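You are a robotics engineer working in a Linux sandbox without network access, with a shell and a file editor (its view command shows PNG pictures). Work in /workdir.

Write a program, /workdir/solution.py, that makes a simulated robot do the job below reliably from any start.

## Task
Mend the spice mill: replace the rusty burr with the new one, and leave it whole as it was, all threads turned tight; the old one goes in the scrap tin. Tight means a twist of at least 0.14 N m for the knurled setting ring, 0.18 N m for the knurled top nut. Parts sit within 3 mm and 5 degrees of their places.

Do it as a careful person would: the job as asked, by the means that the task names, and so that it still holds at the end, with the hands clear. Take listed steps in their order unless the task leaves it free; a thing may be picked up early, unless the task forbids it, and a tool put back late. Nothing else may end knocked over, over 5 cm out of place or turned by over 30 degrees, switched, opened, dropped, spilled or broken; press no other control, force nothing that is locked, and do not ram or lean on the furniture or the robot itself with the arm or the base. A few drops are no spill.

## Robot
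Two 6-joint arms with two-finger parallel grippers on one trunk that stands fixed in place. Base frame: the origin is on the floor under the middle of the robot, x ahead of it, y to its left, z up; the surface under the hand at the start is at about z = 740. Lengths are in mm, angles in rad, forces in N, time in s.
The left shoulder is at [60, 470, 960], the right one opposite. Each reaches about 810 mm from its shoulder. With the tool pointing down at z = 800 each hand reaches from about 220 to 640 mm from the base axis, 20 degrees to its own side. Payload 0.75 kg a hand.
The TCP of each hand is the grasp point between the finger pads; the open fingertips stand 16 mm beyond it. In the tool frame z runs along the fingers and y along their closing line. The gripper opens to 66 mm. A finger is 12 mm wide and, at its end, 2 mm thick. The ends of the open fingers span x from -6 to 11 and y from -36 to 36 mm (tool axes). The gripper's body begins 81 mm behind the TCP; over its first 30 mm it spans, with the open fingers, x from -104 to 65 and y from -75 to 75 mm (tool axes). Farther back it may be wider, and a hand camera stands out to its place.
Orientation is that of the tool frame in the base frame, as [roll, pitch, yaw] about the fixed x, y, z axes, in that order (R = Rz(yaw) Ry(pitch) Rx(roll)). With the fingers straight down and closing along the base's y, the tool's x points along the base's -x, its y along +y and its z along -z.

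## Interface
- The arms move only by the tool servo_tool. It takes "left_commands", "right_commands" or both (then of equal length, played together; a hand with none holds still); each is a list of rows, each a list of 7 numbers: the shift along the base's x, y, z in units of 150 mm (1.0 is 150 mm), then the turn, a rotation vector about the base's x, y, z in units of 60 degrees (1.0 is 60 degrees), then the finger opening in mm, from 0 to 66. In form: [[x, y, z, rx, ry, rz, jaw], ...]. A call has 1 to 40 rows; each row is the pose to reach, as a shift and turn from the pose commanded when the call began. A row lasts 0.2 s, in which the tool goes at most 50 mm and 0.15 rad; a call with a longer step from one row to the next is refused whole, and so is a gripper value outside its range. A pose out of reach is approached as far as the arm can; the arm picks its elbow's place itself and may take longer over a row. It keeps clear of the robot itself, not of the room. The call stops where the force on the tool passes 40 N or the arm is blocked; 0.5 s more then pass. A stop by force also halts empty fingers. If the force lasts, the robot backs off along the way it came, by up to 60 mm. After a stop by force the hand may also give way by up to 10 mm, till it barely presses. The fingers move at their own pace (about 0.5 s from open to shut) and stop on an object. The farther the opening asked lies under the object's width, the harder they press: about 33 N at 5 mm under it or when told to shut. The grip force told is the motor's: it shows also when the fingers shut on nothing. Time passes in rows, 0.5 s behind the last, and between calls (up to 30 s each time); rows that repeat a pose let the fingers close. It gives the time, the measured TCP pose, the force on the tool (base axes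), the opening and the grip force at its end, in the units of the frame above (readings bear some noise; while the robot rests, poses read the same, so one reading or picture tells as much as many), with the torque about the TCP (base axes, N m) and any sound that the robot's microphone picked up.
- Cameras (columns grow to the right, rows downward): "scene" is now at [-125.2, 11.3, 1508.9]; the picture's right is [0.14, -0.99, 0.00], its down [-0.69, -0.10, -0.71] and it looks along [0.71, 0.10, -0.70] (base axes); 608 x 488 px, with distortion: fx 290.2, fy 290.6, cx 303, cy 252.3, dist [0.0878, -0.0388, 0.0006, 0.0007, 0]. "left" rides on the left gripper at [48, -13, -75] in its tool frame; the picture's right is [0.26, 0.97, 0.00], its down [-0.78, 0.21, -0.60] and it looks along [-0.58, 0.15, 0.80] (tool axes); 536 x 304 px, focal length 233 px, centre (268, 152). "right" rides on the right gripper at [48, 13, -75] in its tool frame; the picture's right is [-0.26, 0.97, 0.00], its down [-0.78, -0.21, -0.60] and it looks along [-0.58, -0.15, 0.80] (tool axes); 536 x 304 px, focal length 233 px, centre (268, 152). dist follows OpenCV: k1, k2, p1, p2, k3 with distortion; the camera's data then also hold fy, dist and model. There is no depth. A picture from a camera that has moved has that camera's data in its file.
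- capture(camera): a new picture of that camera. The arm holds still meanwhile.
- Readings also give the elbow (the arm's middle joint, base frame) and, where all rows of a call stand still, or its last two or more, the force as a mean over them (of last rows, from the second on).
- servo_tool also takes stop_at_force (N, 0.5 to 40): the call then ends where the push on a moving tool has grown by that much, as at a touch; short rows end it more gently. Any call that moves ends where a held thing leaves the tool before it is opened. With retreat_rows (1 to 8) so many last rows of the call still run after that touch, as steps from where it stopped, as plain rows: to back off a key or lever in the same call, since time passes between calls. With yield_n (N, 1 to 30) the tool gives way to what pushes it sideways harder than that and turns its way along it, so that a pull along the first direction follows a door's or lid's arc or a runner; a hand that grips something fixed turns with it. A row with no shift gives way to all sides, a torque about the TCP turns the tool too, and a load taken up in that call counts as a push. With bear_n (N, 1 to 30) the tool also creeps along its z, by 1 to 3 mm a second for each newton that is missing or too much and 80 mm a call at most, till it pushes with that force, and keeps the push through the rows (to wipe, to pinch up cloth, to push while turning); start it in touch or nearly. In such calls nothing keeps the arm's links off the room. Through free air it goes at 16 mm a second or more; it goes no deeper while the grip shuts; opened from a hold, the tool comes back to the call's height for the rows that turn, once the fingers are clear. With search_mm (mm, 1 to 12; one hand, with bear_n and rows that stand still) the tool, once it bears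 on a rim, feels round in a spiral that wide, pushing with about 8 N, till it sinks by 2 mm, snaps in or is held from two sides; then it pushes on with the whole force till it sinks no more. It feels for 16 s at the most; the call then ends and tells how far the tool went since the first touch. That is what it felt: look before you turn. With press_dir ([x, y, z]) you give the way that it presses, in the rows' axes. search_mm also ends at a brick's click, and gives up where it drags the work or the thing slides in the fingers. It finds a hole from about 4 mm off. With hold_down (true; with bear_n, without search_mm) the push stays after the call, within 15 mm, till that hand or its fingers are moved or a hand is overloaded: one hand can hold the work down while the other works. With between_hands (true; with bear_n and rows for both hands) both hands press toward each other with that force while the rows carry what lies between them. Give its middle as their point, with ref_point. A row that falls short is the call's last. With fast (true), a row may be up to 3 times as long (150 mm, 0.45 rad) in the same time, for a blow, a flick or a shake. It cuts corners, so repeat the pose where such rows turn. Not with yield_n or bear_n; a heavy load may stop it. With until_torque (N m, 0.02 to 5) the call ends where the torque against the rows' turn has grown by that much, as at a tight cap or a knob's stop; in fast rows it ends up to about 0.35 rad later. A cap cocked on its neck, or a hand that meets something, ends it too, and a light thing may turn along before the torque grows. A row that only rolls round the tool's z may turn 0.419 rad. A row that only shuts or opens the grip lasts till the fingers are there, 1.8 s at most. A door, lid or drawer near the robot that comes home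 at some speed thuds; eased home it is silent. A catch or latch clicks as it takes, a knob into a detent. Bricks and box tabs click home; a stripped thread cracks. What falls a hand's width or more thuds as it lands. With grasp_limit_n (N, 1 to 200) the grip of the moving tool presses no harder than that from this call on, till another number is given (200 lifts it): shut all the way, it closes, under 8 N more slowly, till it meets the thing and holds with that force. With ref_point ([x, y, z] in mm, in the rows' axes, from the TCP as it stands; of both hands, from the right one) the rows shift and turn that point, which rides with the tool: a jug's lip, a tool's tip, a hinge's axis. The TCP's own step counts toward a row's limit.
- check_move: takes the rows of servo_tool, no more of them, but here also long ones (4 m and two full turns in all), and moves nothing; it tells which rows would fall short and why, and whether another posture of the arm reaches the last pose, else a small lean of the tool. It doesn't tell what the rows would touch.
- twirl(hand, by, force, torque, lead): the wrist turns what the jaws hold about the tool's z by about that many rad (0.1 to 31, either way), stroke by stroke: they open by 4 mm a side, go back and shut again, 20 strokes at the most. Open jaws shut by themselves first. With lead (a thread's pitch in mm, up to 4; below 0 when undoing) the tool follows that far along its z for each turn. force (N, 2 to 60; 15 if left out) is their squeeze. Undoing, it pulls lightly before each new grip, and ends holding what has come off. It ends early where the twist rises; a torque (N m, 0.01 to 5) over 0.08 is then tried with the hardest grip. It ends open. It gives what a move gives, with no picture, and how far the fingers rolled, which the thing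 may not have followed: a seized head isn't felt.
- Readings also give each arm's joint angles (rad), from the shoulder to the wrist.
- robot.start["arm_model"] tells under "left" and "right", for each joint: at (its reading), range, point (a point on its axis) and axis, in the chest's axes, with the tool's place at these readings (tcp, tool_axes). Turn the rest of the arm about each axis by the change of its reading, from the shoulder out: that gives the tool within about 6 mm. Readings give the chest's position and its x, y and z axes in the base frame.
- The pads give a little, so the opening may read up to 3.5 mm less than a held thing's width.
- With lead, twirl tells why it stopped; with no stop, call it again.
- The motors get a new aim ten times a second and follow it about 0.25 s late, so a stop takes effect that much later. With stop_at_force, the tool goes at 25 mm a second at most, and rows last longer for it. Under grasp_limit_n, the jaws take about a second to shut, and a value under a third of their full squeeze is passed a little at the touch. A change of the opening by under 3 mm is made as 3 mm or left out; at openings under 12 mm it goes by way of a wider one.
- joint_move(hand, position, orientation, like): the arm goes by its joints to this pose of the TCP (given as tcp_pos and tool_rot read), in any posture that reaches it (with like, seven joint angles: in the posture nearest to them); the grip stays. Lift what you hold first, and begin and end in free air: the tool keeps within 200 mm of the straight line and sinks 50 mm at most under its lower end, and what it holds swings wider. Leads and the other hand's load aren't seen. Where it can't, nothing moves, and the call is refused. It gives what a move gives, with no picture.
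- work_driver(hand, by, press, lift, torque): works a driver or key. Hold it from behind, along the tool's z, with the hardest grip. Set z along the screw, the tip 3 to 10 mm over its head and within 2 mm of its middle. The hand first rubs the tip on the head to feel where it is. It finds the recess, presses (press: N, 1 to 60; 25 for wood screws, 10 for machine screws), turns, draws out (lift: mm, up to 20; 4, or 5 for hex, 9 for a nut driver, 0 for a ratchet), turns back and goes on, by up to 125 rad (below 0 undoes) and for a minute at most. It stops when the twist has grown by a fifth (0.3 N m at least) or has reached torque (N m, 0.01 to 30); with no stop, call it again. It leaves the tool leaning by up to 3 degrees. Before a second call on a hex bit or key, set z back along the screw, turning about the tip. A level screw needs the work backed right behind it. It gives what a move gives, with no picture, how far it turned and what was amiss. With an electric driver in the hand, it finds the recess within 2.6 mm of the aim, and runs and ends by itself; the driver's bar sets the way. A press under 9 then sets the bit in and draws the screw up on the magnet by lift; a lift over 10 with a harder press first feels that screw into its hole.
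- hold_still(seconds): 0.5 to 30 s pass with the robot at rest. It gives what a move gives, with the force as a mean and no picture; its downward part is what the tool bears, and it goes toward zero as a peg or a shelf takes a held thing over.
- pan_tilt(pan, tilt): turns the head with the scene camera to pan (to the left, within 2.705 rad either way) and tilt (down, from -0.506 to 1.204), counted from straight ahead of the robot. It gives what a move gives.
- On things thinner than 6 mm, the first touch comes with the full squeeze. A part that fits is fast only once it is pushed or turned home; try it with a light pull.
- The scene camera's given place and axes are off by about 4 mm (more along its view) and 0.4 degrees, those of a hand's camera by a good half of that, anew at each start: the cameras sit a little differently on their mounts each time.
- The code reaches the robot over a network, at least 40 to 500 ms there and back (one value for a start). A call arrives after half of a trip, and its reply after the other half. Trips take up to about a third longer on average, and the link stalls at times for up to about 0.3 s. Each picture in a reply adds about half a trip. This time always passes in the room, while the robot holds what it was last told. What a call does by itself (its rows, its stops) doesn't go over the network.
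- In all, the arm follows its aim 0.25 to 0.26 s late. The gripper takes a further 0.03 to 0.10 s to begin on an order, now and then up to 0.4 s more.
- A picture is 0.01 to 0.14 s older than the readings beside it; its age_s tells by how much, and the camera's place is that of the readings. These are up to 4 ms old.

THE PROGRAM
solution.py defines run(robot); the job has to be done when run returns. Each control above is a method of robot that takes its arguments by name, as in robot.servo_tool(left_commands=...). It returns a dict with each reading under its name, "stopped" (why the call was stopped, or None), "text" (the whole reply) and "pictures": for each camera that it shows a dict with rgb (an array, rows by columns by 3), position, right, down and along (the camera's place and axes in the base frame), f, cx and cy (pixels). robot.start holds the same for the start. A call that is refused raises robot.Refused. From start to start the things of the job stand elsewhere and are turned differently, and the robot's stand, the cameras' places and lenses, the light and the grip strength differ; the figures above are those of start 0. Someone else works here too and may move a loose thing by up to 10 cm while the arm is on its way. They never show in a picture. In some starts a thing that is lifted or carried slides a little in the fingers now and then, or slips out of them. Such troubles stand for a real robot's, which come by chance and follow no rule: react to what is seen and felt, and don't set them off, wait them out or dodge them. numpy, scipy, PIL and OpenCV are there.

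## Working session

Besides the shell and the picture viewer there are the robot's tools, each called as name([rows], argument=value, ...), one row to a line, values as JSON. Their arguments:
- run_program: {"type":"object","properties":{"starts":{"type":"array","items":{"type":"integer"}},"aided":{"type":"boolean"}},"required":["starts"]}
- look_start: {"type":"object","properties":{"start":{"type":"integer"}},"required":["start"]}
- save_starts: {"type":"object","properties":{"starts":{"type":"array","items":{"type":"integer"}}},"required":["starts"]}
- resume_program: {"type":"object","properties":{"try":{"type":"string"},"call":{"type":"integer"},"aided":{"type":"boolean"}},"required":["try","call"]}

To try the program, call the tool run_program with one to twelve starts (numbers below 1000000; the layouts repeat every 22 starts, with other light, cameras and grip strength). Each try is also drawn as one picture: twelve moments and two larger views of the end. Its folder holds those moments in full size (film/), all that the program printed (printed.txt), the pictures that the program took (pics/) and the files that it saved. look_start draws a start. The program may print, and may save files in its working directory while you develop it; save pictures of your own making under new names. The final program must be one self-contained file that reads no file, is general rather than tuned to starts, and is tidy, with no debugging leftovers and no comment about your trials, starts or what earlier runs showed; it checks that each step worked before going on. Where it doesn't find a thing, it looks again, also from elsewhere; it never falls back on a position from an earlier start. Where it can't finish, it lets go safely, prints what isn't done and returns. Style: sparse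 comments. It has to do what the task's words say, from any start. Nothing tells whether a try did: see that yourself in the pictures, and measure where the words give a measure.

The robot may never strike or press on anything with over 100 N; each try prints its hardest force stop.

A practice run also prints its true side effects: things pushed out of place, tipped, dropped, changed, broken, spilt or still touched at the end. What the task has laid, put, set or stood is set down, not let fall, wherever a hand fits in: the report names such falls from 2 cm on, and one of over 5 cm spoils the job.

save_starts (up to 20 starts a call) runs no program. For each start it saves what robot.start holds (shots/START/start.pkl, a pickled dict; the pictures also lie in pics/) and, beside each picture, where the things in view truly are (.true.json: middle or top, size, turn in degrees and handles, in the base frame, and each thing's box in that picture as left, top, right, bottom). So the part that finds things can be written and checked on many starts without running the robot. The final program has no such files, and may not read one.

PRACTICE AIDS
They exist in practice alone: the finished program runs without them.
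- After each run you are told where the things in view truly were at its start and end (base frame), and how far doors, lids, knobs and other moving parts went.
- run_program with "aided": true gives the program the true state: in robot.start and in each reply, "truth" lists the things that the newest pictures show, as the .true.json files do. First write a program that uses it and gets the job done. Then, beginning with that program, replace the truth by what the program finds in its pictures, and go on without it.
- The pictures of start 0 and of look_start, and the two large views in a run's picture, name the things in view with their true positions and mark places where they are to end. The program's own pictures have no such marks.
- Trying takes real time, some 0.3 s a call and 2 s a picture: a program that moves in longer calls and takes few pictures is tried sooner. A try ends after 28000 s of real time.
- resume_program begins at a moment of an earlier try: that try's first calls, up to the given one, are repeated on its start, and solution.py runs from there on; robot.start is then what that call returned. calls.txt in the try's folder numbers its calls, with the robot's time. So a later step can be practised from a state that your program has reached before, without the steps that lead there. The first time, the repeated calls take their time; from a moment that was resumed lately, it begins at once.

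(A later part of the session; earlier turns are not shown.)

```bash
cd /workdir/src; wc -l *.py | tail -50; cat geometry.py vision.py
```

```text
    10 _m3.py
    24 _m4.py
     6 _mv.py
    12 _r.py
    12 _sag.py
    19 _slips.py
     9 _smoke.py
     6 _t1.py
    24 _t10.py
    25 _t2.py
    10 _t3.py
    58 _t4.py
    14 _t5.py
    19 _t6.py
    22 _t7.py
    14 _t8.py
    20 _t9.py
    11 _v.py
     8 _v2.py
    22 _w1.py
    39 _w2.py
    12 _w3.py
    23 _w4.py
    31 _w5.py
    17 _w6.py
    12 _y1.py
     8 _y2.py
    24 _y3.py
    25 _y4.py
     8 _y5.py
    19 _y6.py
    16 _y7.py
    19 _z1.py
   355 arm.py
   313 bench.py
    19 build.py
    28 devkit.py
   143 devtail.py
    35 exp1.py
    17 exp2.py
    94 geometry.py
   508 job.py
    14 replay.py
     5 sub.py
    12 test_scene.py
   118 things.py
    21 vf.py
   268 vision.py
     7 vp.py
  2638 total
"""Mends the spice mill: the left arm strips and rebuilds it, the right arm brings and removes the burrs."""
from collections import Counter
from contextlib import suppress
from dataclasses import dataclass, replace
from itertools import islice, product

import cv2
import numpy as np
from numpy.linalg import inv, norm
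from scipy.linalg import block_diag

TABLE, HERE = 740, np.eye(4)


class Trouble(Exception):
    """A step did not work."""


def rot(v):
    return cv2.Rodrigues(np.asarray(v, float))[0]


def rotvec(R):
    s = np.array([R[2, 1] - R[1, 2], R[0, 2] - R[2, 0], R[1, 0] - R[0, 1]]) / 2
    angle = np.arctan2(norm(s), (np.trace(R) - 1) / 2)
    if angle > 3:
        return cv2.Rodrigues(R)[0].ravel()
    return s * (angle / norm(s) if angle > 1e-9 else 1)


def pose(p=(0, 0, 0), R=None):
    T = np.eye(4)
    T[:3, 3] = p
    if R is not None:
        T[:3, :3] = R
    return T


def framed(position, axes):
    u, _, v = np.linalg.svd(np.transpose(axes))
    return pose(position, u @ v)


def upright(x, y, z, yaw=0.0):
    return pose((x, y, z), rot((0, 0, yaw)))


def moved(T, dx=0.0, dy=0.0, dz=0.0):
    return pose(T[:3, 3] + (dx, dy, dz), T[:3, :3])


def turned(T, v, about):
    return pose(about) @ pose(R=rot(v)) @ pose(-np.asarray(about)) @ T


def twist(v):
    return pose(v[:3], rot(v[3:]))


def untwist(T):
    return np.r_[T[:3, 3], rotvec(T[:3, :3])]


def gap(T, goal):
    return np.r_[goal[:3, 3] - T[:3, 3], rotvec(goal[:3, :3] @ T[:3, :3].T)]


def apart(A, B):
    return norm(A[:2, 3] - B[:2, 3])


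def apply(T, X):
    return np.asarray(X) @ T[:3, :3].T + T[:3, 3]


def unit(v):
    return v / np.maximum(norm(v, axis=-1, keepdims=True), 1e-9)


def wrap(angle, period=2 * np.pi):
    return (angle + period / 2) % period - period / 2


def yaw_of(T):
    return np.arctan2(T[1, 0], T[0, 0])


def tilt_of(T):
    return np.arccos(np.clip(T[2, 2], -1, 1))


def jacobian(f, x, step=1e-4):
    base = f(x)
    return np.transpose([f(x + step * e) - base for e in np.eye(len(x))]) / step
from geometry import *

CELL = 5
TABLE_POINTS = np.stack(np.meshgrid(np.arange(270.0, 800, CELL), np.arange(-400, 700, CELL), [TABLE]), -1)[:, :, 0]


def tone(rgb):
    """Log brightness and two log colour ratios, whose steps hardly depend on the light."""
    f = np.log(np.asarray(rgb, np.float32) + 20)
    return f @ np.float32([[.3, 2.5, 0], [.5, -2.5, 1.5], [.2, 0, -1.5]])


WOOD, GREEN, CREAM, BRASS, STEEL, BLACK, RUST, TAN, RED, SLATE, UNKNOWN = range(11)
TONES = tone([(115, 78, 58), (36, 54, 43), (165, 155, 135), (130, 100, 40), (150, 148, 143),
              (16, 15, 15), (68, 36, 28), (200, 160, 100), (160, 35, 32), (36, 35, 35), (0, 0, 0)]) * (0.85, 0.5, 0.55)


class Shape:
    """Turned profiles, as x offset and points (r, z, material from there on), and boxes."""

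    def __init__(self, profiles=(), boxes=()):
        bands = [(*a[:2], *b[:2], x, a[2]) for x, points in profiles for a, b in zip(points, points[1:])]
        self.bands = np.array(bands, float).reshape(-1, 6)
        self.boxes = np.array(boxes, float).reshape(-1, 7)
        self.corners = self.edges((0, 0, 1e4), 6)[0]

    def cast(self, eye, rays):
        depths, materials = [np.full((1, len(rays)), np.inf)], [[UNKNOWN]]
        with np.errstate(all='ignore'):
            r0, z0, r1, z1, x, m = self.bands.T[:, :, None]
            dr, dz, ox, oy = r1 - r0, z1 - z0, eye[0] - x, eye[1]
            u, v, w = rays.T
            k0, k1 = r0 * dz + dr * (eye[2] - z0), dr * w
            a = dz ** 2 * (u * u + v * v) - k1 ** 2
            b = dz ** 2 * (ox * u + oy * v) - k0 * k1
            c = dz ** 2 * (ox * ox + oy * oy) - k0 ** 2
            root = np.sqrt(np.where(dz == 0, 0, b * b - a * c))
            for t in ((-b - root) / a, (-b + root) / a):
                r, z = np.hypot(ox + t * u, oy + t * v) - r0, eye[2] + t * w - z0
                along, off = r * dr + z * dz, r * dz - z * dr
                hit = (along >= 0) & (along <= dr ** 2 + dz ** 2) & (abs(off) < 1e-3) & (t > 0)
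                depths.append(np.where(hit, t, np.inf))
                materials.append(m[:, 0])
            lo = (self.boxes[:, None, 0:6:2] - eye) / rays
            hi = (self.boxes[:, None, 1:6:2] - eye) / rays
            near, far = np.minimum(lo, hi).max(2), np.maximum(lo, hi).min(2)
            depths.append(np.where((near < far) & (near > 0), near, np.inf))
            materials.append(self.boxes[:, 6])
        depths = np.vstack(depths)
        return depths.min(0), np.concatenate(materials)[depths.argmin(0)].astype(int)

    def edges(self, eye, step):
        """Points and tangents of all creases, and of the silhouette as seen from eye."""
        points, tangents = [np.zeros((0, 3))], [np.zeros((0, 3))]

        def line(a, b):
            n = int(norm(b - a) / step + 0.6)
            points.append(a + (np.arange(n)[:, None] + 0.5) / max(n, 1) * (b - a))
            tangents.append(np.tile(unit(b - a), (n, 1)))

        for r, z, x in sorted({(r, z, b[4]) for b in self.bands for r, z in (b[:2], b[2:4]) if r > 0}):
            t = np.linspace(0, 2 * np.pi, int(2 * np.pi * r / step) + 4, endpoint=False)
            points.append(np.c_[x + r * np.cos(t), r * np.sin(t), z + 0 * t])
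            tangents.append(np.c_[-np.sin(t), np.cos(t), 0 * t])
        for r0, z0, r1, z1, x, _ in self.bands[self.bands[:, 1] != self.bands[:, 3]]:
            c = (r0 + (r1 - r0) * (eye[2] - z0) / (z1 - z0)) / max(np.hypot(eye[0] - x, eye[1]), 1e-6)
            if abs(c) < 1:
                for t in np.arctan2(eye[1], eye[0] - x) + np.arccos(c) * np.array([-1, 1]):
                    line(*(np.array([x + r * np.cos(t), r * np.sin(t), z]) for r, z in ((r0, z0), (r1, z1))))
        for box in self.boxes:
            corners = np.array([(x, y, z) for x in box[0:2] for y in box[2:4] for z in box[4:6]])
            for i, bit in np.ndindex(8, 3):
                if not i >> bit & 1:
                    line(corners[i], corners[i | 1 << bit])
        return np.vstack(points), np.vstack(tangents)


def placed(model, T):
    """A model is a list of shapes with their poses."""
    return [(shape, T @ at) for shape, at in model]


def corners_of(model):
    return np.vstack([apply(at, shape.corners) for shape, at in model])


def disc(radius):
    return cv2.getStructuringElement(cv2.MORPH_ELLIPSE, (2 * int(radius) + 1,) * 2)


class Picture:
    def __init__(self, data):
        self.rgb, self.f, self.centre = data['rgb'], data['f'], np.array([data['cx'], data['cy']])
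        self.size = np.array(self.rgb.shape[1::-1])
        self.camera = framed(data['position'], [data['right'], data['down'], data['along']])
        self.hidden = np.zeros(self.rgb.shape[:2], np.uint8)
        if 'dist' in data:
            lens, ideal = (np.array([[self.f, 0, data['cx']], [0, fy, data['cy']], [0, 0, 1]])
                           for fy in (data.get('fy', self.f), self.f))
            self.rgb = cv2.undistort(self.rgb, lens, np.array(data['dist']), None, ideal)
        self.tones = tone(cv2.GaussianBlur(self.rgb.astype(np.float32), (0, 0), 0.7))

    def project(self, X):
        return X[..., :2] / np.maximum(X[..., 2:], 1) * self.f + self.centre

    def rays(self, uv):
        return unit(np.c_[(uv - self.centre) / self.f, np.ones(len(uv))])

    def sample(self, uv):
        return cv2.remap(self.tones, np.float32(uv), None, cv2.INTER_LINEAR, borderMode=cv2.BORDER_REPLICATE)

    def hull(self, X):
        """A mask of what lies within these points (camera's frame)."""
        uv = self.project(np.maximum(X, (-np.inf, -np.inf, 5)))
        return cv2.dilate(cv2.fillConvexPoly(0 * self.hidden, cv2.convexHull(np.int32(np.round(uv))), 1), disc(3))

    def hide(self, X):
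        self.hidden |= self.hull(X)

    def clear(self, uv):
        ij = np.clip(np.round(uv), 0, self.size - 1).astype(int)
        return np.all((uv > 2) & (uv < self.size - 3), -1) & (self.hidden[ij[..., 1], ij[..., 0]] == 0)


def cast(things, rays):
    depth, material = np.full(len(rays), np.inf), np.full(len(rays), WOOD)
    for shape, T in things:
        d, m = shape.cast(inv(T)[:3, 3], rays @ T[:3, :3])
        material = np.where(d < depth, m, material)
        depth = np.minimum(d, depth)
    return depth, material


def outline(pic, model, T, others, spacing=3, masked=True):
    """Visible points of the model (at T in the camera's frame) where two materials meet in the picture."""
    step = max(1.0, norm(apply(T, model[-1][1][:3, 3])) * spacing / pic.f)
    edges = [(at, *shape.edges(inv(T @ at)[:3, 3], step)) for shape, at in model]
    X = np.vstack([apply(at, points) for at, points, _ in edges])
    ahead = np.vstack([apply(at, points + 0.1 * tangents) for at, points, tangents in edges])
    uv = pic.project(apply(T, X))
    normal = unit(pic.project(apply(T, ahead)) - uv)[:, ::-1] * (1, -1)
    keep = (apply(T, X)[:, 2] > 20) & (pic.clear(uv) if masked else True)
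    things = placed(model, T) + list(others)
    X, uv, normal = X[keep], uv[keep], normal[keep]
    (da, a), (db, b) = (cast(things, pic.rays(uv + side * normal)) for side in (-0.15, 0.15))
    keep = (a != b) & (a != UNKNOWN) & (b != UNKNOWN) & (np.minimum(da, db) > norm(apply(T, X), axis=1) - 5)
    X, uv, normal, a, b = X[keep], uv[keep], normal[keep], a[keep], b[keep]
    far_a, far_b = (cast(things, pic.rays(uv + side * normal))[1] for side in (-1.5, 1.5))
    keep = (a == far_a) & (b == far_b) & (norm(TONES[b] - TONES[a], axis=1) > 0.25)
    return X[keep], uv[keep], normal[keep], TONES[b[keep]] - TONES[a[keep]]


def find_edges(pic, uv, normal, contrast, reach):
    """Offsets along the normals to the best steps of the expected kind, and which of them are real."""
    s = np.arange(-reach - 1.5, reach + 2, 0.5)
    probe = uv[:, None] + s[:, None] * normal[:, None]
    profile = np.einsum('nsc,nc->ns', pic.sample(probe), unit(contrast))
    slope = (profile[:, 4:] - profile[:, :-4]) / norm(contrast, axis=1)[:, None]
    s = s[2:-2]
    peak = (slope[:, 1:-1] >= slope[:, :-2]) & (slope[:, 1:-1] > slope[:, 2:]) & pic.clear(probe[:, 3:-3])
    score = np.where(peak, np.minimum(slope[:, 1:-1], 0.6), 0) * np.exp(-0.7 * (s[1:-1] / reach) ** 2)
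    i, k = np.arange(len(uv)), score.argmax(1) + 1
    left, top, right = slope[i, k - 1], slope[i, k], slope[i, k + 1]
    shift = s[k] + 0.25 * (right - left) / np.maximum(2 * top - left - right, 1e-6)
    return shift, (score.max(1) > 0) & (top > 0.12)


def likeness(step, contrast):
    """How well steps of tone match the expected ones, from about -0.3 to 1."""
    size = norm(contrast, axis=-1)
    along = (step * contrast).sum(-1) / size ** 2
    astray = norm(step - along[..., None] * contrast, axis=-1) / size
    return np.clip(2 * along - astray, -0.3, 1)


def evidence(pic, model, T, others):
    """How many points of the model's outline the picture bears out."""
    _, uv, normal, contrast = outline(pic, model, T, others)
    if not len(uv):
        return 0
    sides = pic.sample(uv[:, None] + np.array([[-1.2], [1.2]]) * normal[:, None])
    return likeness(sides[:, 1] - sides[:, 0], contrast).sum()


@dataclass
class Fit:
    pose: np.ndarray
    info: np.ndarray
    likeness: float
    score: float  # less than the likeness where much of the thing is out of sight


def refine(pic, model, T, spread, others=(), reaches=(6, 4, 3, 2)):
    """Fits the model's pose to the picture's edges; spread is the covariance of a twist of T."""
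    x, prior = np.zeros(6), inv(spread)
    for reach in reaches:
        now = T @ twist(x)
        X, uv, normal, contrast = outline(pic, model, now, others)
        if len(X) < 10:
            return None
        shift, real = find_edges(pic, uv, normal, contrast, reach)
        Y = apply(now, X)
        pull = np.c_[normal, -(normal * Y[:, :2]).sum(1) / Y[:, 2]] * pic.f / Y[:, 2:] @ now[:3, :3]
        J, step = np.c_[pull, np.cross(X, pull)], np.zeros(6)
        for scale in (reach, reach / 2, reach / 3, reach / 4):
            weight = real / (1 + ((shift - J @ step) / max(scale, 0.8)) ** 2) ** 2
            info = J.T @ (weight[:, None] * J)
            step = np.linalg.solve(info + prior, J.T @ (weight * shift) - prior @ x)
        x = untwist(twist(x) @ twist(step))
    sides = pic.sample(uv[:, None] + ((J @ step)[:, None] + (-1.5, 1.5))[..., None] * normal[:, None])
    alike = likeness(sides[:, 1] - sides[:, 0], contrast).mean()
    in_sight = pic.clear(pic.project(corners_of(placed(model, now)))).mean()
    return Fit(T @ twist(x), info, alike, alike * min(1, 0.3 + in_sight))


def scan(pic, model, T, radius, yaws=(0,), others=()):
    """The best few poses of the model within radius of T, shifted and turned on the table (base frame)."""
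    view = inv(pic.camera)
    distance = norm(T[:3, 3] - pic.camera[:3, 3])
    step, tile = 2.2 * distance / pic.f, min(0.4 * distance, 2 * radius)
    count = int(np.ceil(2 * radius / tile - 0.01))
    centres, inner = (np.arange(count) - (count - 1) / 2) * tile, np.arange(-tile / 2, tile / 2 + step / 2, step)
    shifts = np.array([(dx, dy, 0) for dx in inner for dy in inner])
    found = []
    for cx, cy, yaw in product(centres, centres, yaws):
        centre = turned(moved(T, cx, cy), (0, 0, yaw), T[:3, 3] + (cx, cy, 0))
        X, _, normal, contrast = outline(pic, model, view @ centre, others, masked=False)
        if len(X) < 10:
            continue
        some = np.linspace(0, len(X) - 1, min(len(X), 150)).astype(int)
        uv = pic.project(apply(view, apply(centre, X[some]) + shifts[:, None]))
        scores = likeness(pic.sample(uv + 1.8 * normal[some]) - pic.sample(uv - 1.8 * normal[some]), contrast[some])
        clear = pic.clear(uv)
        scores = (scores * clear).sum(1) / (clear.sum(1) + 0.25 * len(some))
        found.append((scores.max(), moved(centre, *shifts[scores.argmax()])))
    return [T for _, T in sorted(found, key=lambda entry: -entry[0])[:3]]


def best_of(fits):
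    return max(filter(None, fits), key=lambda fit: fit.score, default=None)


def best_fit(pic, model, T, spread, radius, swing, others=(), reaches=(6, 4, 3, 2)):
    """Searches within radius of T (base frame) and turned by up to swing; the turn is then searched again on the spot."""
    def yaws(step):
        return np.linspace(-swing, swing, 2 * int(swing / step + 0.6) + 1) * (swing > 0.4 * step)

    fit = best_of(refine(pic, model, inv(pic.camera) @ start, spread, others, reaches)
                  for start in scan(pic, model, T, radius, yaws(0.3), others))
    if fit and swing > 0.1:
        spot = fit.pose @ upright(0, 0, 0, yaw_of(T) - yaw_of(pic.camera @ fit.pose))
        other = best_of(refine(pic, model, spot @ upright(0, 0, 0, yaw), spread, others, (3,)) for yaw in yaws(0.08))
        fit = best_of((fit, other and refine(pic, model, other.pose, spread, others, reaches)))
    return fit


def bare_wood(pic):
    """A mask of what has the table's commonest tone."""
    uv = pic.project(apply(inv(pic.camera), TABLE_POINTS))
    odd = (pic.tones - np.median(pic.sample(uv)[pic.clear(uv)], 0)) * (0.35, 1, 1)
    return cv2.medianBlur(np.uint8(norm(odd, axis=-1) < 0.3), 3)


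def bare_table(pic):
    """Points of the table in front of the robot, and how far each is from anything that is not bare wood."""
    uv = pic.project(apply(inv(pic.camera), TABLE_POINTS))
    bare = cv2.remap(bare_wood(pic), np.float32(uv), None, cv2.INTER_NEAREST) & pic.clear(uv)
    return TABLE_POINTS.reshape(-1, 3), CELL * cv2.distanceTransform(bare, cv2.DIST_L2, 5).ravel()
```

```bash
cd /workdir/src; cat things.py arm.py
```

```text
from vision import *

# Heights above the table: the spindle's two steps and its tip, and the floor of the tray and the tin.
FLATS, SHOULDER, TIP, FLOOR = 150, 161, 172, 4


def lathe(*points):
    return 0, points


def tray_shape(length, width, height, taper, material, *extras):
    """An open box; its round corners are left out."""
    x, y = length / 2, width / 2
    walls = [(taper - x, x - taper, taper - y, y - taper, 0, FLOOR), (-x, 3 - x, -y, y, FLOOR, height),
             (x - 3, x, -y, y, FLOOR, height), (-x, x, -y, 3 - y, FLOOR, height), (-x, x, y - 3, y, FLOOR, height)]
    corners = [(u - 5, u + 5, v - 5, v + 5, 0, height + 1, UNKNOWN) for u in (4 - x, x - 4) for v in (4 - y, y - 4)]
    return Shape(boxes=[(*wall, material) for wall in walls] + corners + list(extras))


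def burr_shape(face, neck, cone):
    return Shape([lathe((0, 0, cone), (23, 0, cone), (23, 3, cone), (18.9, 12, cone), (12.5, 20, cone), (10.1, 20, neck),
                        (10.1, 34, face), (5.2, 34, BLACK), (5.2, 0, BLACK))])


def ring_shape(side, bore):
    return Shape([lathe((5.4, 0, side), (17.7, 0, side), (17.7, 12, BRASS), (5.4, 12, bore), (5.4, 0, bore))])


def nut_shape(side):
    return Shape([lathe((0, 0, side), (13, 0, side), (13, 11.9, STEEL), (10, 16.5, STEEL), (6.5, 18, STEEL),
                        (0, 18.5, STEEL))])


def crank_shape(face, side, low=0):
    knob = (-80, ((6, low + 4, UNKNOWN), (12, low + 12, UNKNOWN), (12, 31, UNKNOWN), (0, 34, UNKNOWN)))
    return Shape([lathe((0, 0, side), (10.8, 0, side), (10.8, 10.8, face), (6, 10.8, UNKNOWN), (0, 10.8, UNKNOWN)), knob],
                 [(-87, -8, -6.3, 6.3, low, 3.8, face)])


def body_shape():
    return Shape([lathe((66, 0, GREEN), (66, 5.9, GREEN), (57, 12, GREEN), (43, 22, GREEN), (37, 36, GREEN),
                        (37, 58, GREEN), (42.2, 65, GREEN), (42.2, 68.3, GREEN), (32.2, 73, GREEN), (32.2, 87.2, GREEN),
                        (31.2, 88.3, GREEN), (27.5, 88.3, STEEL), (24.7, 88.3, BLACK), (24.7, 70, BLACK),
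                        (5, 70, UNKNOWN), (5, SHOULDER, UNKNOWN), (3, SHOULDER, UNKNOWN), (3, TIP, UNKNOWN),
                        (0, TIP, UNKNOWN))], [(-13, 13, -70, -36, 14, 34, UNKNOWN)])


def hopper_shape():
    bowl = lathe((33, 7, CREAM), (33, 0, CREAM), (37.7, 0, CREAM), (39.8, 16, CREAM), (46.3, 28, CREAM),
                 (50.5, 38, CREAM), (51.3, 53.2, GREEN), (52, 54.5, GREEN), (51, 56, GREEN), (49.5, 54.4, CREAM),
                 (45, 36, CREAM), (33, 16, CREAM), (26.6, 9.6, CREAM), (26.6, 7, CREAM), (33, 7, CREAM))
    boss = lathe((0, 43, GREEN), (11.7, 43, GREEN), (11.7, 56, GREEN), (6, 56, UNKNOWN), (0, 56, UNKNOWN))
    return Shape([bowl, boss], [(9, 49, -6.4, 6.4, 44, 55, GREEN), (-49, -9, -6.4, 6.4, 44, 55, GREEN)])


@dataclass(eq=False)
class Thing:
    name: str
    shape: Shape
    height: float
    radius: float
    period: float = 0       # the turn after which it looks the same; 0 if it is round
    middle: float = 0       # x of its middle, from its axis
    inside: np.ndarray = 0  # half the length and width of its floor
    fitted: Shape = None    # its looks on the mill, where bright metal mirrors other things
    seat: float = 0         # height of its foot on the mill
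    bore: float = 0         # height of its bore's mouth above its foot
    grip: float = 0         # height of the TCP above its foot
    width: float = 0        # between the fingers
    berth: float = 0        # room that the hand needs between it and the rest of the mill
    lean: float = 0
    pitch: float = 0
    thread: float = 0
    torque: float = 0
    waist: tuple = None     # where a leaning hand can pinch it
    tipped: float = 0       # how far it lies from upright, about its y
    at: np.ndarray = None   # the pose of its shape when it lies so
    family: list = None     # the same part in each way that it can lie, upright first


def lying(part, tipped, height, shape=None, waist=None, spin=0.0):
    """Adds a way in which the part can lie, with its waist at this height."""
    at = pose((0, 0, height), rot((0, tipped, 0)) @ rot((0, 0, spin))) @ pose(-np.array(waist or part.waist))
    part.family.append(replace(part, shape=shape or part.shape, height=apply(at, part.shape.corners)[:, 2].max(),
                               radius=part.radius - part.middle, period=2 * np.pi * (tipped < np.pi), middle=0, grip=45,
                               waist=(0, 0, height), tipped=tipped, at=at))


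def burr(name, shape):
    return Thing(name, shape, 34, 23, seat=70, grip=39, width=19.5, berth=150, lean=0.2, waist=(0, 0, 28))


MILL = Thing('mill', body_shape(), 179.5, 66, 2 * np.pi)
TRAY = Thing('tray', tray_shape(100, 100, 12, 3, TAN), 34, 70, np.pi / 2, inside=np.array([47, 47]))
TIN = Thing('scrap tin', tray_shape(120, 110, 30, 1, RED, (-36, 36, -55.3, -55, 4, 27, CREAM)), 34, 80, 2 * np.pi,
            inside=np.array([57, 52]))
OLD_BURR = burr('rusty burr', burr_shape(RUST, RUST, RUST))
NEW_BURR = burr('new burr', burr_shape(STEEL, WOOD, UNKNOWN))
HOPPER = Thing('hopper', hopper_shape(), 56, 52, np.pi, seat=82, bore=43, grip=50, width=22.6, berth=160, waist=(0, 0, 46))
RING = Thing('setting ring', ring_shape(RUST, BLACK), 12, 18, fitted=ring_shape(BRASS, UNKNOWN), seat=138, grip=19,
             width=34.7, berth=180, pitch=1.5, thread=5, torque=0.14, waist=(0, 0, 7))
CRANK = Thing('crank', crank_shape(SLATE, BLACK), 34, 52, 2 * np.pi, middle=-40, seat=150, grip=18.5, width=22, berth=180,
              waist=(0, 0, 6))
NUT = Thing('top nut', nut_shape(RUST), 18.5, 13, fitted=nut_shape(STEEL), seat=161, grip=18.5, width=24.6, berth=210,
            pitch=1, thread=6.3, torque=0.18, waist=(0, 0, 7))
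HANDOVER = Thing('spot for handing over', Shape(), 0, 23)
DROOPING_CRANK = crank_shape(UNKNOWN, UNKNOWN, low=-16)
ON_TOP = HOPPER, RING, CRANK, NUT

for each in MILL, TRAY, TIN, HANDOVER, OLD_BURR, NEW_BURR, *ON_TOP:
    each.family, each.at = [each], HERE
for each in OLD_BURR, NEW_BURR:
    lying(each, 1.967, 11.6)
for each in -1, 1:
    lying(CRANK, np.pi / 2, 12, waist=(-80, 0, 22), spin=each * np.pi / 2)
lying(RING, np.pi / 2, 17.7)
lying(NUT, np.pi / 2, 13)
lying(NUT, np.pi, 11.5)
from things import *

DOWN = np.diag([-1.0, 1, -1])
OPEN, SLACK, FINGERTIP, TRANSIT = 66, 19, 16, TABLE + 202
ROW_UNITS = np.r_[[150] * 3, [np.pi / 3] * 3]
JOINTS = [0, 1, 3, 4, 5, 6]
FINGER = np.array([(10.5, 0, 15.5), (10.5, 2, 15.5), (-2, 0, 16), (25, 60, -42), (23, 18, -33), (-30, 1, -80),
                   (-30, 60, -80), (22, 1, -60)])

# Boxes round the fingers, their links and the hand's body, as lower and upper corners in the tool's frame.
HAND = np.array([[(-6, -30, -33), (14, 30, 16)], [(-30, -85, -81), (25, 85, -33)], [(-104, -75, -260), (65, 75, -81)]])

# How far each joint trails its aim: by weight, by sliding friction, and before it breaks loose.
SAG = np.array([0, -0.0225, -0.012, 0.003, 0.0045, 0])
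DRAG = np.array([0.0035, 0.0135, 0.008, 0.001, 0.0015, 0.005])
STICK = np.array([0.009, 0.020, 0.014, 0.006, 0.007, 0.012])
TRIMS = [3], [4], [3, 4], [3, 4, 5], [0, 3, 4], [1, 3, 4], [2, 3, 4], [0, 1, 3, 4, 5], [0, 2, 3, 4, 5], list(range(6))

# Unknown errors of the readings: the arm's base, its joints' zeros, the camera's mount, the flex under load.
ERROR_SPREAD = np.r_[[4] * 3, [0.008] * 3, [0.04] * 6, [3] * 3, [0.005] * 3, [0.015] * 2]
ERROR_DRIFT = np.r_[[0.5] * 3, [0.001] * 3, [0.001] * 6, [0.03] * 3, [0.0001] * 3, [0.001] * 2]


class Link:
    """Passes calls to the robot and keeps the arms' readings up to date."""

    def __init__(self, robot):
        self.robot, self.last, self.arms = robot, robot.start, []

    def call(self, name, **arguments):
        try:
            reply = getattr(self.robot, name)(**arguments)
        except self.robot.Refused as refusal:
            raise Trouble(f'the robot refused a call ({refusal})') from refusal
        if 'left_tcp_pos' in reply:
            self.last = reply
            for arm in self.arms:
                arm.update()
        return reply

    def capture(self, camera):
        return Picture(self.call('capture', camera=camera)['pictures'][camera])


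class Arm:
    """One arm: its chain, the errors of its readings, and moves that allow for its soft joints."""

    def __init__(self, link, side):
        self.link, self.side = link, side
        model, chest = link.robot.start['arm_model'][side], np.array(link.last['chest position'])
        self.home, self.limits, self.axes = (np.array(model[key])[JOINTS] for key in ('at', 'range', 'axis'))
        self.points, self.end = np.array(model['point'])[JOINTS] + chest, framed(model['tcp'] + chest, model['tool_axes'])
        self.signs = np.r_[[1] * 5, -np.sign(self.axes[5] @ self.end[:3, 2])]  # a positive roll undoes a thread
        self.home, self.axes = self.home * self.signs, unit(self.axes) * self.signs[:, None]
        self.jaw, self.held, self.grip, self.width, self.lean, self.spin = OPEN, None, None, 0.0, 0.0, 0.0
        self.forget()
        self.update()
        self.aim = self.aim_for(self.q)
        self.mount = inv(self.read) @ Picture(link.robot.start['pictures'][side]).camera
        link.arms.append(self)

    def forget(self):
        self.errors, self.doubt = 0 * ERROR_SPREAD, np.diag(ERROR_SPREAD ** 2)

    def reading(self, name):
        return np.array(self.link.last[f'{self.side}_{name}'])

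    def update(self):
        roll, pitch, yaw = self.reading('tool_rot')
        self.read = pose(self.reading('tcp_pos'), rot((0, 0, yaw)) @ rot((0, pitch, 0)) @ rot((roll, 0, 0)))
        self.q = self.solve(self.read, self.reading('joint angles')[JOINTS] * self.signs, stay=3e3)

    def chain(self, q):
        """The nominal tool pose, and each joint's axis and a point on it."""
        T, axes, points = np.eye(4), [], []
        for axis, point, angle in zip(self.axes, self.points, q - self.home):
            axes.append(T[:3, :3] @ axis)
            points.append(apply(T, point))
            R = rot(axis * angle)
            T = T @ pose(point - R @ point, R)
        return T @ self.end, np.array(axes), np.array(points)

    def nominal(self, q):
        return self.chain(q)[0]

    def solve(self, goal, q, stay=0.01):
        scale, start = np.array([1, 1, 1, 200, 200, 200]), q
        for _ in range(30):
            T, axes, points = self.chain(q)
            J = np.c_[np.cross(axes, T[:3, 3] - points), axes] * scale
            step = np.linalg.solve(J @ J.T + (stay + 30) * np.eye(6), J @ (gap(T, goal) * scale) + stay * (start - q))
            q = q + step * 0.3 / max(abs(step).max(), 0.3)
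            q[2] = max(q[2], 0.06)
            if abs(step).max() < 1e-5:
                break
        return q

    def levers(self, q):
        """Level distances of the wrist from the shoulder and the elbow, in half metres."""
        T, _, points = self.chain(q)
        return norm((apply(T, (0, 0, -200)) - points[1:3])[:, :2], axis=1) / 500

    def offsets(self, q, errors):
        return errors[6:12] + np.r_[0, errors[18:] * (self.levers(q) - (1, 0.5)), 0, 0, 0]

    def forward(self, q, errors=None):
        errors = self.errors if errors is None else errors
        return twist(errors[:6]) @ self.nominal(q + self.offsets(q, errors))

    def inverse(self, goal, q):
        for _ in range(2):
            offsets = self.offsets(q, self.errors)
            q = self.solve(inv(twist(self.errors[:6])) @ goal, q + offsets) - offsets
        return q

    @property
    def tool(self):
        return self.forward(self.q)

    @property
    def lens(self):
        return self.mount @ twist(self.errors[12:18])

    def camera(self, q, errors):
        return self.forward(q, errors) @ self.mount @ twist(errors[12:18])

    def learn_height(self, tip, z):
        """Takes in that the tool's point tip is now at this height."""
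        J = jacobian(lambda errors: apply(self.forward(self.q, errors), tip), self.errors)[2]
        gain = self.doubt @ J / (J @ self.doubt @ J + 0.3 ** 2)
        self.errors = self.errors + gain * (z - apply(self.tool, tip)[2])
        self.doubt = self.doubt - np.outer(gain, J @ self.doubt)

    def bearing(self, point):
        return np.arctan2(point[1] - self.points[0, 1], point[0] - self.points[0, 0])

    def distance(self, points):
        return norm((points - self.points[0])[..., :2], axis=-1)

    def roll_of(self, T):
        R = T[:3, :3] @ DOWN
        return wrap(np.arctan2(R[1, 0] - R[0, 1], R[0, 0] + R[1, 1]) - self.bearing(T[:3, 3]))

    def reach(self, goal):
        """Joint angles for the tool's pose, or None. A nearly straight wrist would make its other two joints swing."""
        q = self.inverse(goal, np.array([self.bearing(goal[:3, 3]) * self.axes[0, 2], 0.4, 1.3, 0, 1.4, self.roll_of(goal)]))
        spare = np.minimum(q - self.limits[:, 0], self.limits[:, 1] - q).min()
        if norm(gap(self.forward(q), goal)[:3]) < 0.5 and spare > 0.04 and q[2] > 0.25 and q[4] > 0.35:
            return q

    def stance(self, point, lean=0.0, roll=0.0, tip=(0, 0, 0)):
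        """Joint angles that put the tool's point tip there, leaning outward as nearly as asked as the arm allows."""
        for change in sorted(np.arange(20, -12, -1) * 0.05, key=abs):
            R = rot((0, 0, self.bearing(point))) @ rot((0, -lean - change, 0)) @ rot((0, 0, np.clip(roll, -2.9, 2.9))) @ DOWN
            q = self.reach(pose(point - R @ tip, R))
            if q is not None:
                return q
        raise Trouble(f'the {self.side} arm does not reach {np.round(point)}')

    def lean_of(self, q):
        return np.arccos(np.clip(-self.forward(q)[2, 2], -1, 1))

    def raised(self, q, dz):
        return self.inverse(moved(self.forward(q), dz=dz), q)

    def look(self):
        pic = self.link.capture(self.side)
        pic.q = self.solve(pic.camera @ inv(self.mount), self.q, stay=3e3)
        pic.camera = self.camera(pic.q, self.errors)
        finger = FINGER + (0, self.reading('opening') / 2 + 0.8 * bool(self.held), 0)
        for side in (1, -1):
            pic.hide(apply(inv(self.lens), finger * (1, side, 1)))
        return pic

    def load(self, q):
        return np.array([1, 0.15 + 0.85 * self.levers(q)[0], 1, 1, 1, 1])

    def aim_for(self, q, way=0):
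        return q + (SAG + way * DRAG) * self.load(q)

    def anchor(self):
        """A joint move on the spot, after which the commanded pose is known exactly."""
        aim = self.aim_for(self.q)
        T = self.nominal(aim)
        angles = np.array([np.arctan2(T[2, 1], T[2, 2]), -np.arcsin(T[2, 0]), yaw_of(T)])
        self.link.call('joint_move', hand=self.side, position=T[:3, 3].tolist(), orientation=angles.tolist(),
                       like=self.reading('joint angles').tolist())
        self.aim = aim

    def send(self, aims, jaw=None, **options):
        """Sends joint aims as rows and then sets the fingers; tells whether none of the options' stops came."""
        steps = []
        for last, aim in zip([self.aim] + aims, aims):
            way = gap(self.nominal(last), self.nominal(aim))
            bend = abs(aim - last)[:5].max()
            parts = int(max(norm(way[:3]) / 44, norm(way[3:]) / (0.14 if bend else 0.39), bend / 0.2)) + 1
            steps += [(step, self.jaw) for step in np.linspace(last, aim, parts + 1)[1:]]
        if jaw not in (None, self.jaw):
            steps.append((aims[-1], jaw))
        while steps:
            now, steps, origin = steps[:40], steps[40:], self.nominal(self.aim)
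            rows = [(gap(origin, self.nominal(aim)) / ROW_UNITS).tolist() + [float(width)] for aim, width in now]
            reply = self.link.call('servo_tool', **{f'{self.side}_commands': rows}, **options)
            (self.aim, self.jaw), stop = now[-1], reply['stopped']
            if stop or 'bear_n' in options or 'out of reach' in reply['text']:
                self.anchor()
            if self.has_dropped():
                raise Trouble(f'the {self.held.name} left the fingers')
            if stop and not options:
                raise Trouble(f'the {self.side} arm was stopped ({stop})')
            if stop:
                return False
        return True

    def has_dropped(self):
        return self.held and self.reading('opening') < self.width - 7

    def relax(self, jaw=None):
        """Takes the strain off the joints, then sets the fingers."""
        self.send([self.aim_for(self.q)], jaw)

    def hold(self, thing, place, lean):
        self.held, self.grip, self.width, self.lean = thing, inv(self.tool) @ place, self.reading('opening'), lean
        self.grip[1, 3], self.spin = 0, self.roll_of(self.tool)

    def let_go(self):
        self.held = None
        self.relax(min(OPEN, self.reading('opening') + SLACK))

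    def roll(self, angle, step=0.38, **options):
        self.spin = angle
        angles = np.linspace(self.aim[5], angle, int(abs(angle - self.aim[5]) / step) + 2)[1:]
        return self.send([np.r_[self.aim[:5], angle] for angle in angles], **options)

    def go(self, goal, speed=160, jaw=None):
        """Moves in a straight line, each joint aimed beyond by its sag and its friction."""
        ends = np.array([self.q, goal])
        start, end = (self.forward(np.r_[q[:5], 0]) for q in ends)
        way, spin = gap(start, end), goal[5] - self.q[5]
        count = int(max(norm(way[:3]) / (speed * 0.2), (norm(way[3:]) + abs(spin)) / 0.13)) + 1
        path, aims, plain = [self.q], [], np.r_[self.q[:5], 0]
        for share in np.linspace(0, 1, count + 1)[1:]:
            plain = self.inverse(pose(start[:3, 3] + way[:3] * share, rot(way[3:] * share) @ start[:3, :3]), plain)
            path.append(plain + np.r_[[0] * 5, ends[0, 5] + spin * share])
            aims.append(self.aim_for(path[-1], np.clip((path[-1] - path[-2]) / 0.002, -1, 1)))
        self.send(aims + aims[-1:], jaw)

    def meets(self, goal, speed=25):
        """Goes down to the goal; tells whether something holds the tool back."""
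        self.go(goal, speed)
        lag, force = self.tool[2, 3] - self.forward(goal)[2, 3], self.reading('ft_force')[2]
        return force > 12 or (lag > 0.5 and lag + force > 9)

    def lower(self, goal, depth):
        """Goes to the goal and on down in small steps, till something bears the tool."""
        return any(self.meets(self.raised(goal, -dz)) for dz in np.arange(0, depth, 3.5))

    def overhead(self, q, level):
        """The stance above q, as like it as can be, in which the fingers and their load stay above the level."""
        T = self.forward(q)
        rise = level + (self.held.grip if self.held else FINGERTIP) - T[2, 3]
        if rise < 4:
            return q
        T = moved(T, dz=rise)
        plain = self.stance(T[:3, 3], 0, self.roll_of(T))
        turn = gap(T, self.forward(plain))[3:]
        stances = (self.reach(turned(T, share * turn, T[:3, 3])) for share in np.arange(0, 1, 0.1))
        return next((above for above in stances if above is not None), plain)

    def rise(self, level=TRANSIT):
        above = self.overhead(self.q, level)
        if above is not self.q:
            self.go(above)

    def travel(self, goal, level=TRANSIT, jaw=None):
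        """Goes up to the level, across, and down to the goal."""
        self.rise(level)
        above = self.overhead(goal, level)
        if abs(above[5] - self.q[5]) > 1.5 and not self.held:
            self.roll(above[5])
        self.go(above, 200, jaw)
        if above is not goal:
            self.go(goal, 120)

    def settle(self, goal, tip=(0, 0, 0), across=1.0, along=1.5):
        """Brings the tool's point tip to its place, moving as few of the sticky big joints as will do."""
        target, scale = self.forward(goal) @ pose(tip), 1 / np.array([across, across, along, 0.015, 0.015, 0.025])

        def miss(q):
            return gap(self.forward(q) @ pose(tip), target) * scale

        extra = np.zeros(6)
        for patience in 1, 1, 1.2, 1.5, 2, 2.5:
            left = miss(self.q)
            if abs(left).max() < patience:
                break
            J = -jacobian(miss, self.q)
            for joints in TRIMS:
                step = np.zeros(6)
                step[joints] = np.linalg.lstsq(J[:, joints], left, rcond=None)[0]
                if abs(left - J @ step).max() < 0.8:
                    break
            wanted, sense = goal if len(joints) == 6 else self.q + step, np.sign(step)
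            aim = self.aim_for(wanted, sense) + extra
            kick = sense * np.maximum((STICK - DRAG) * self.load(self.q) - abs(step), 0)
            self.send([aim + kick, aim, aim])
            extra += abs(sense) * 0.35 * np.clip(wanted - self.q, -0.008, 0.008)


class Survey:
    """Sights of one thing at rest, from which its place and the errors of the arm's readings are fitted together."""

    def __init__(self, arm, place, drift, swing):
        self.arm, self.origin, self.sights, self.misfit = arm, place, [], 0
        self.x = self.prior = np.r_[arm.errors, np.zeros(6)]
        self.doubt = block_diag(arm.doubt + np.diag(ERROR_DRIFT ** 2), np.diag([drift, drift, 0.3, 0.001, 0.001, swing]) ** 2)
        self.root = np.linalg.cholesky(inv(self.doubt)).T

    @property
    def place(self):
        return self.origin @ twist(self.x[-6:])

    def seen(self, q, x):
        return inv(self.arm.camera(q, x[:-6])) @ self.origin @ twist(x[-6:])

    def expect(self, q):
        """The thing's pose in the camera's frame, and the covariance of its twist."""
        T = self.seen(q, self.x)
        J = jacobian(lambda x: untwist(inv(T) @ self.seen(q, x)), self.x)
        return T, J @ self.doubt @ J.T + self.wobble(T)

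    @staticmethod
    def wobble(T):
        shift = block_diag(T[:3, :3].T, T[:3, :3].T)
        shift[:3, 3:] = -T[:3, :3].T @ np.cross(np.eye(3), T[:3, 3])
        return shift @ np.diag(np.r_[[0.5] * 3, [0.0025] * 3] ** 2) @ shift.T + np.diag([0] * 5 + [0.02 ** 2])

    def add(self, q, fit):
        """Takes the sight in, unless it contradicts what is known."""
        weight = np.linalg.cholesky(inv(inv(fit.info + 1e-4 * np.eye(6)) + self.wobble(fit.pose))).T
        sights, x = self.sights + [(q, inv(fit.pose), weight)], self.x

        def misses(x):
            out = [weight @ untwist(back @ self.seen(q, x)) for q, back, weight in sights]
            return np.concatenate(out + [self.root @ (x - self.prior)])

        for _ in range(3):
            J = jacobian(misses, x)
            x = x - np.linalg.solve(J.T @ J, J.T @ misses(x))
        misfit = np.sum(misses(x) ** 2)
        if misfit > self.misfit + 100:
            return False
        self.sights, self.x, self.doubt, self.misfit = sights, x, inv(J.T @ J), misfit
        self.arm.errors, self.arm.doubt = x[:-6], self.doubt[:-6, :-6]
        return True
```

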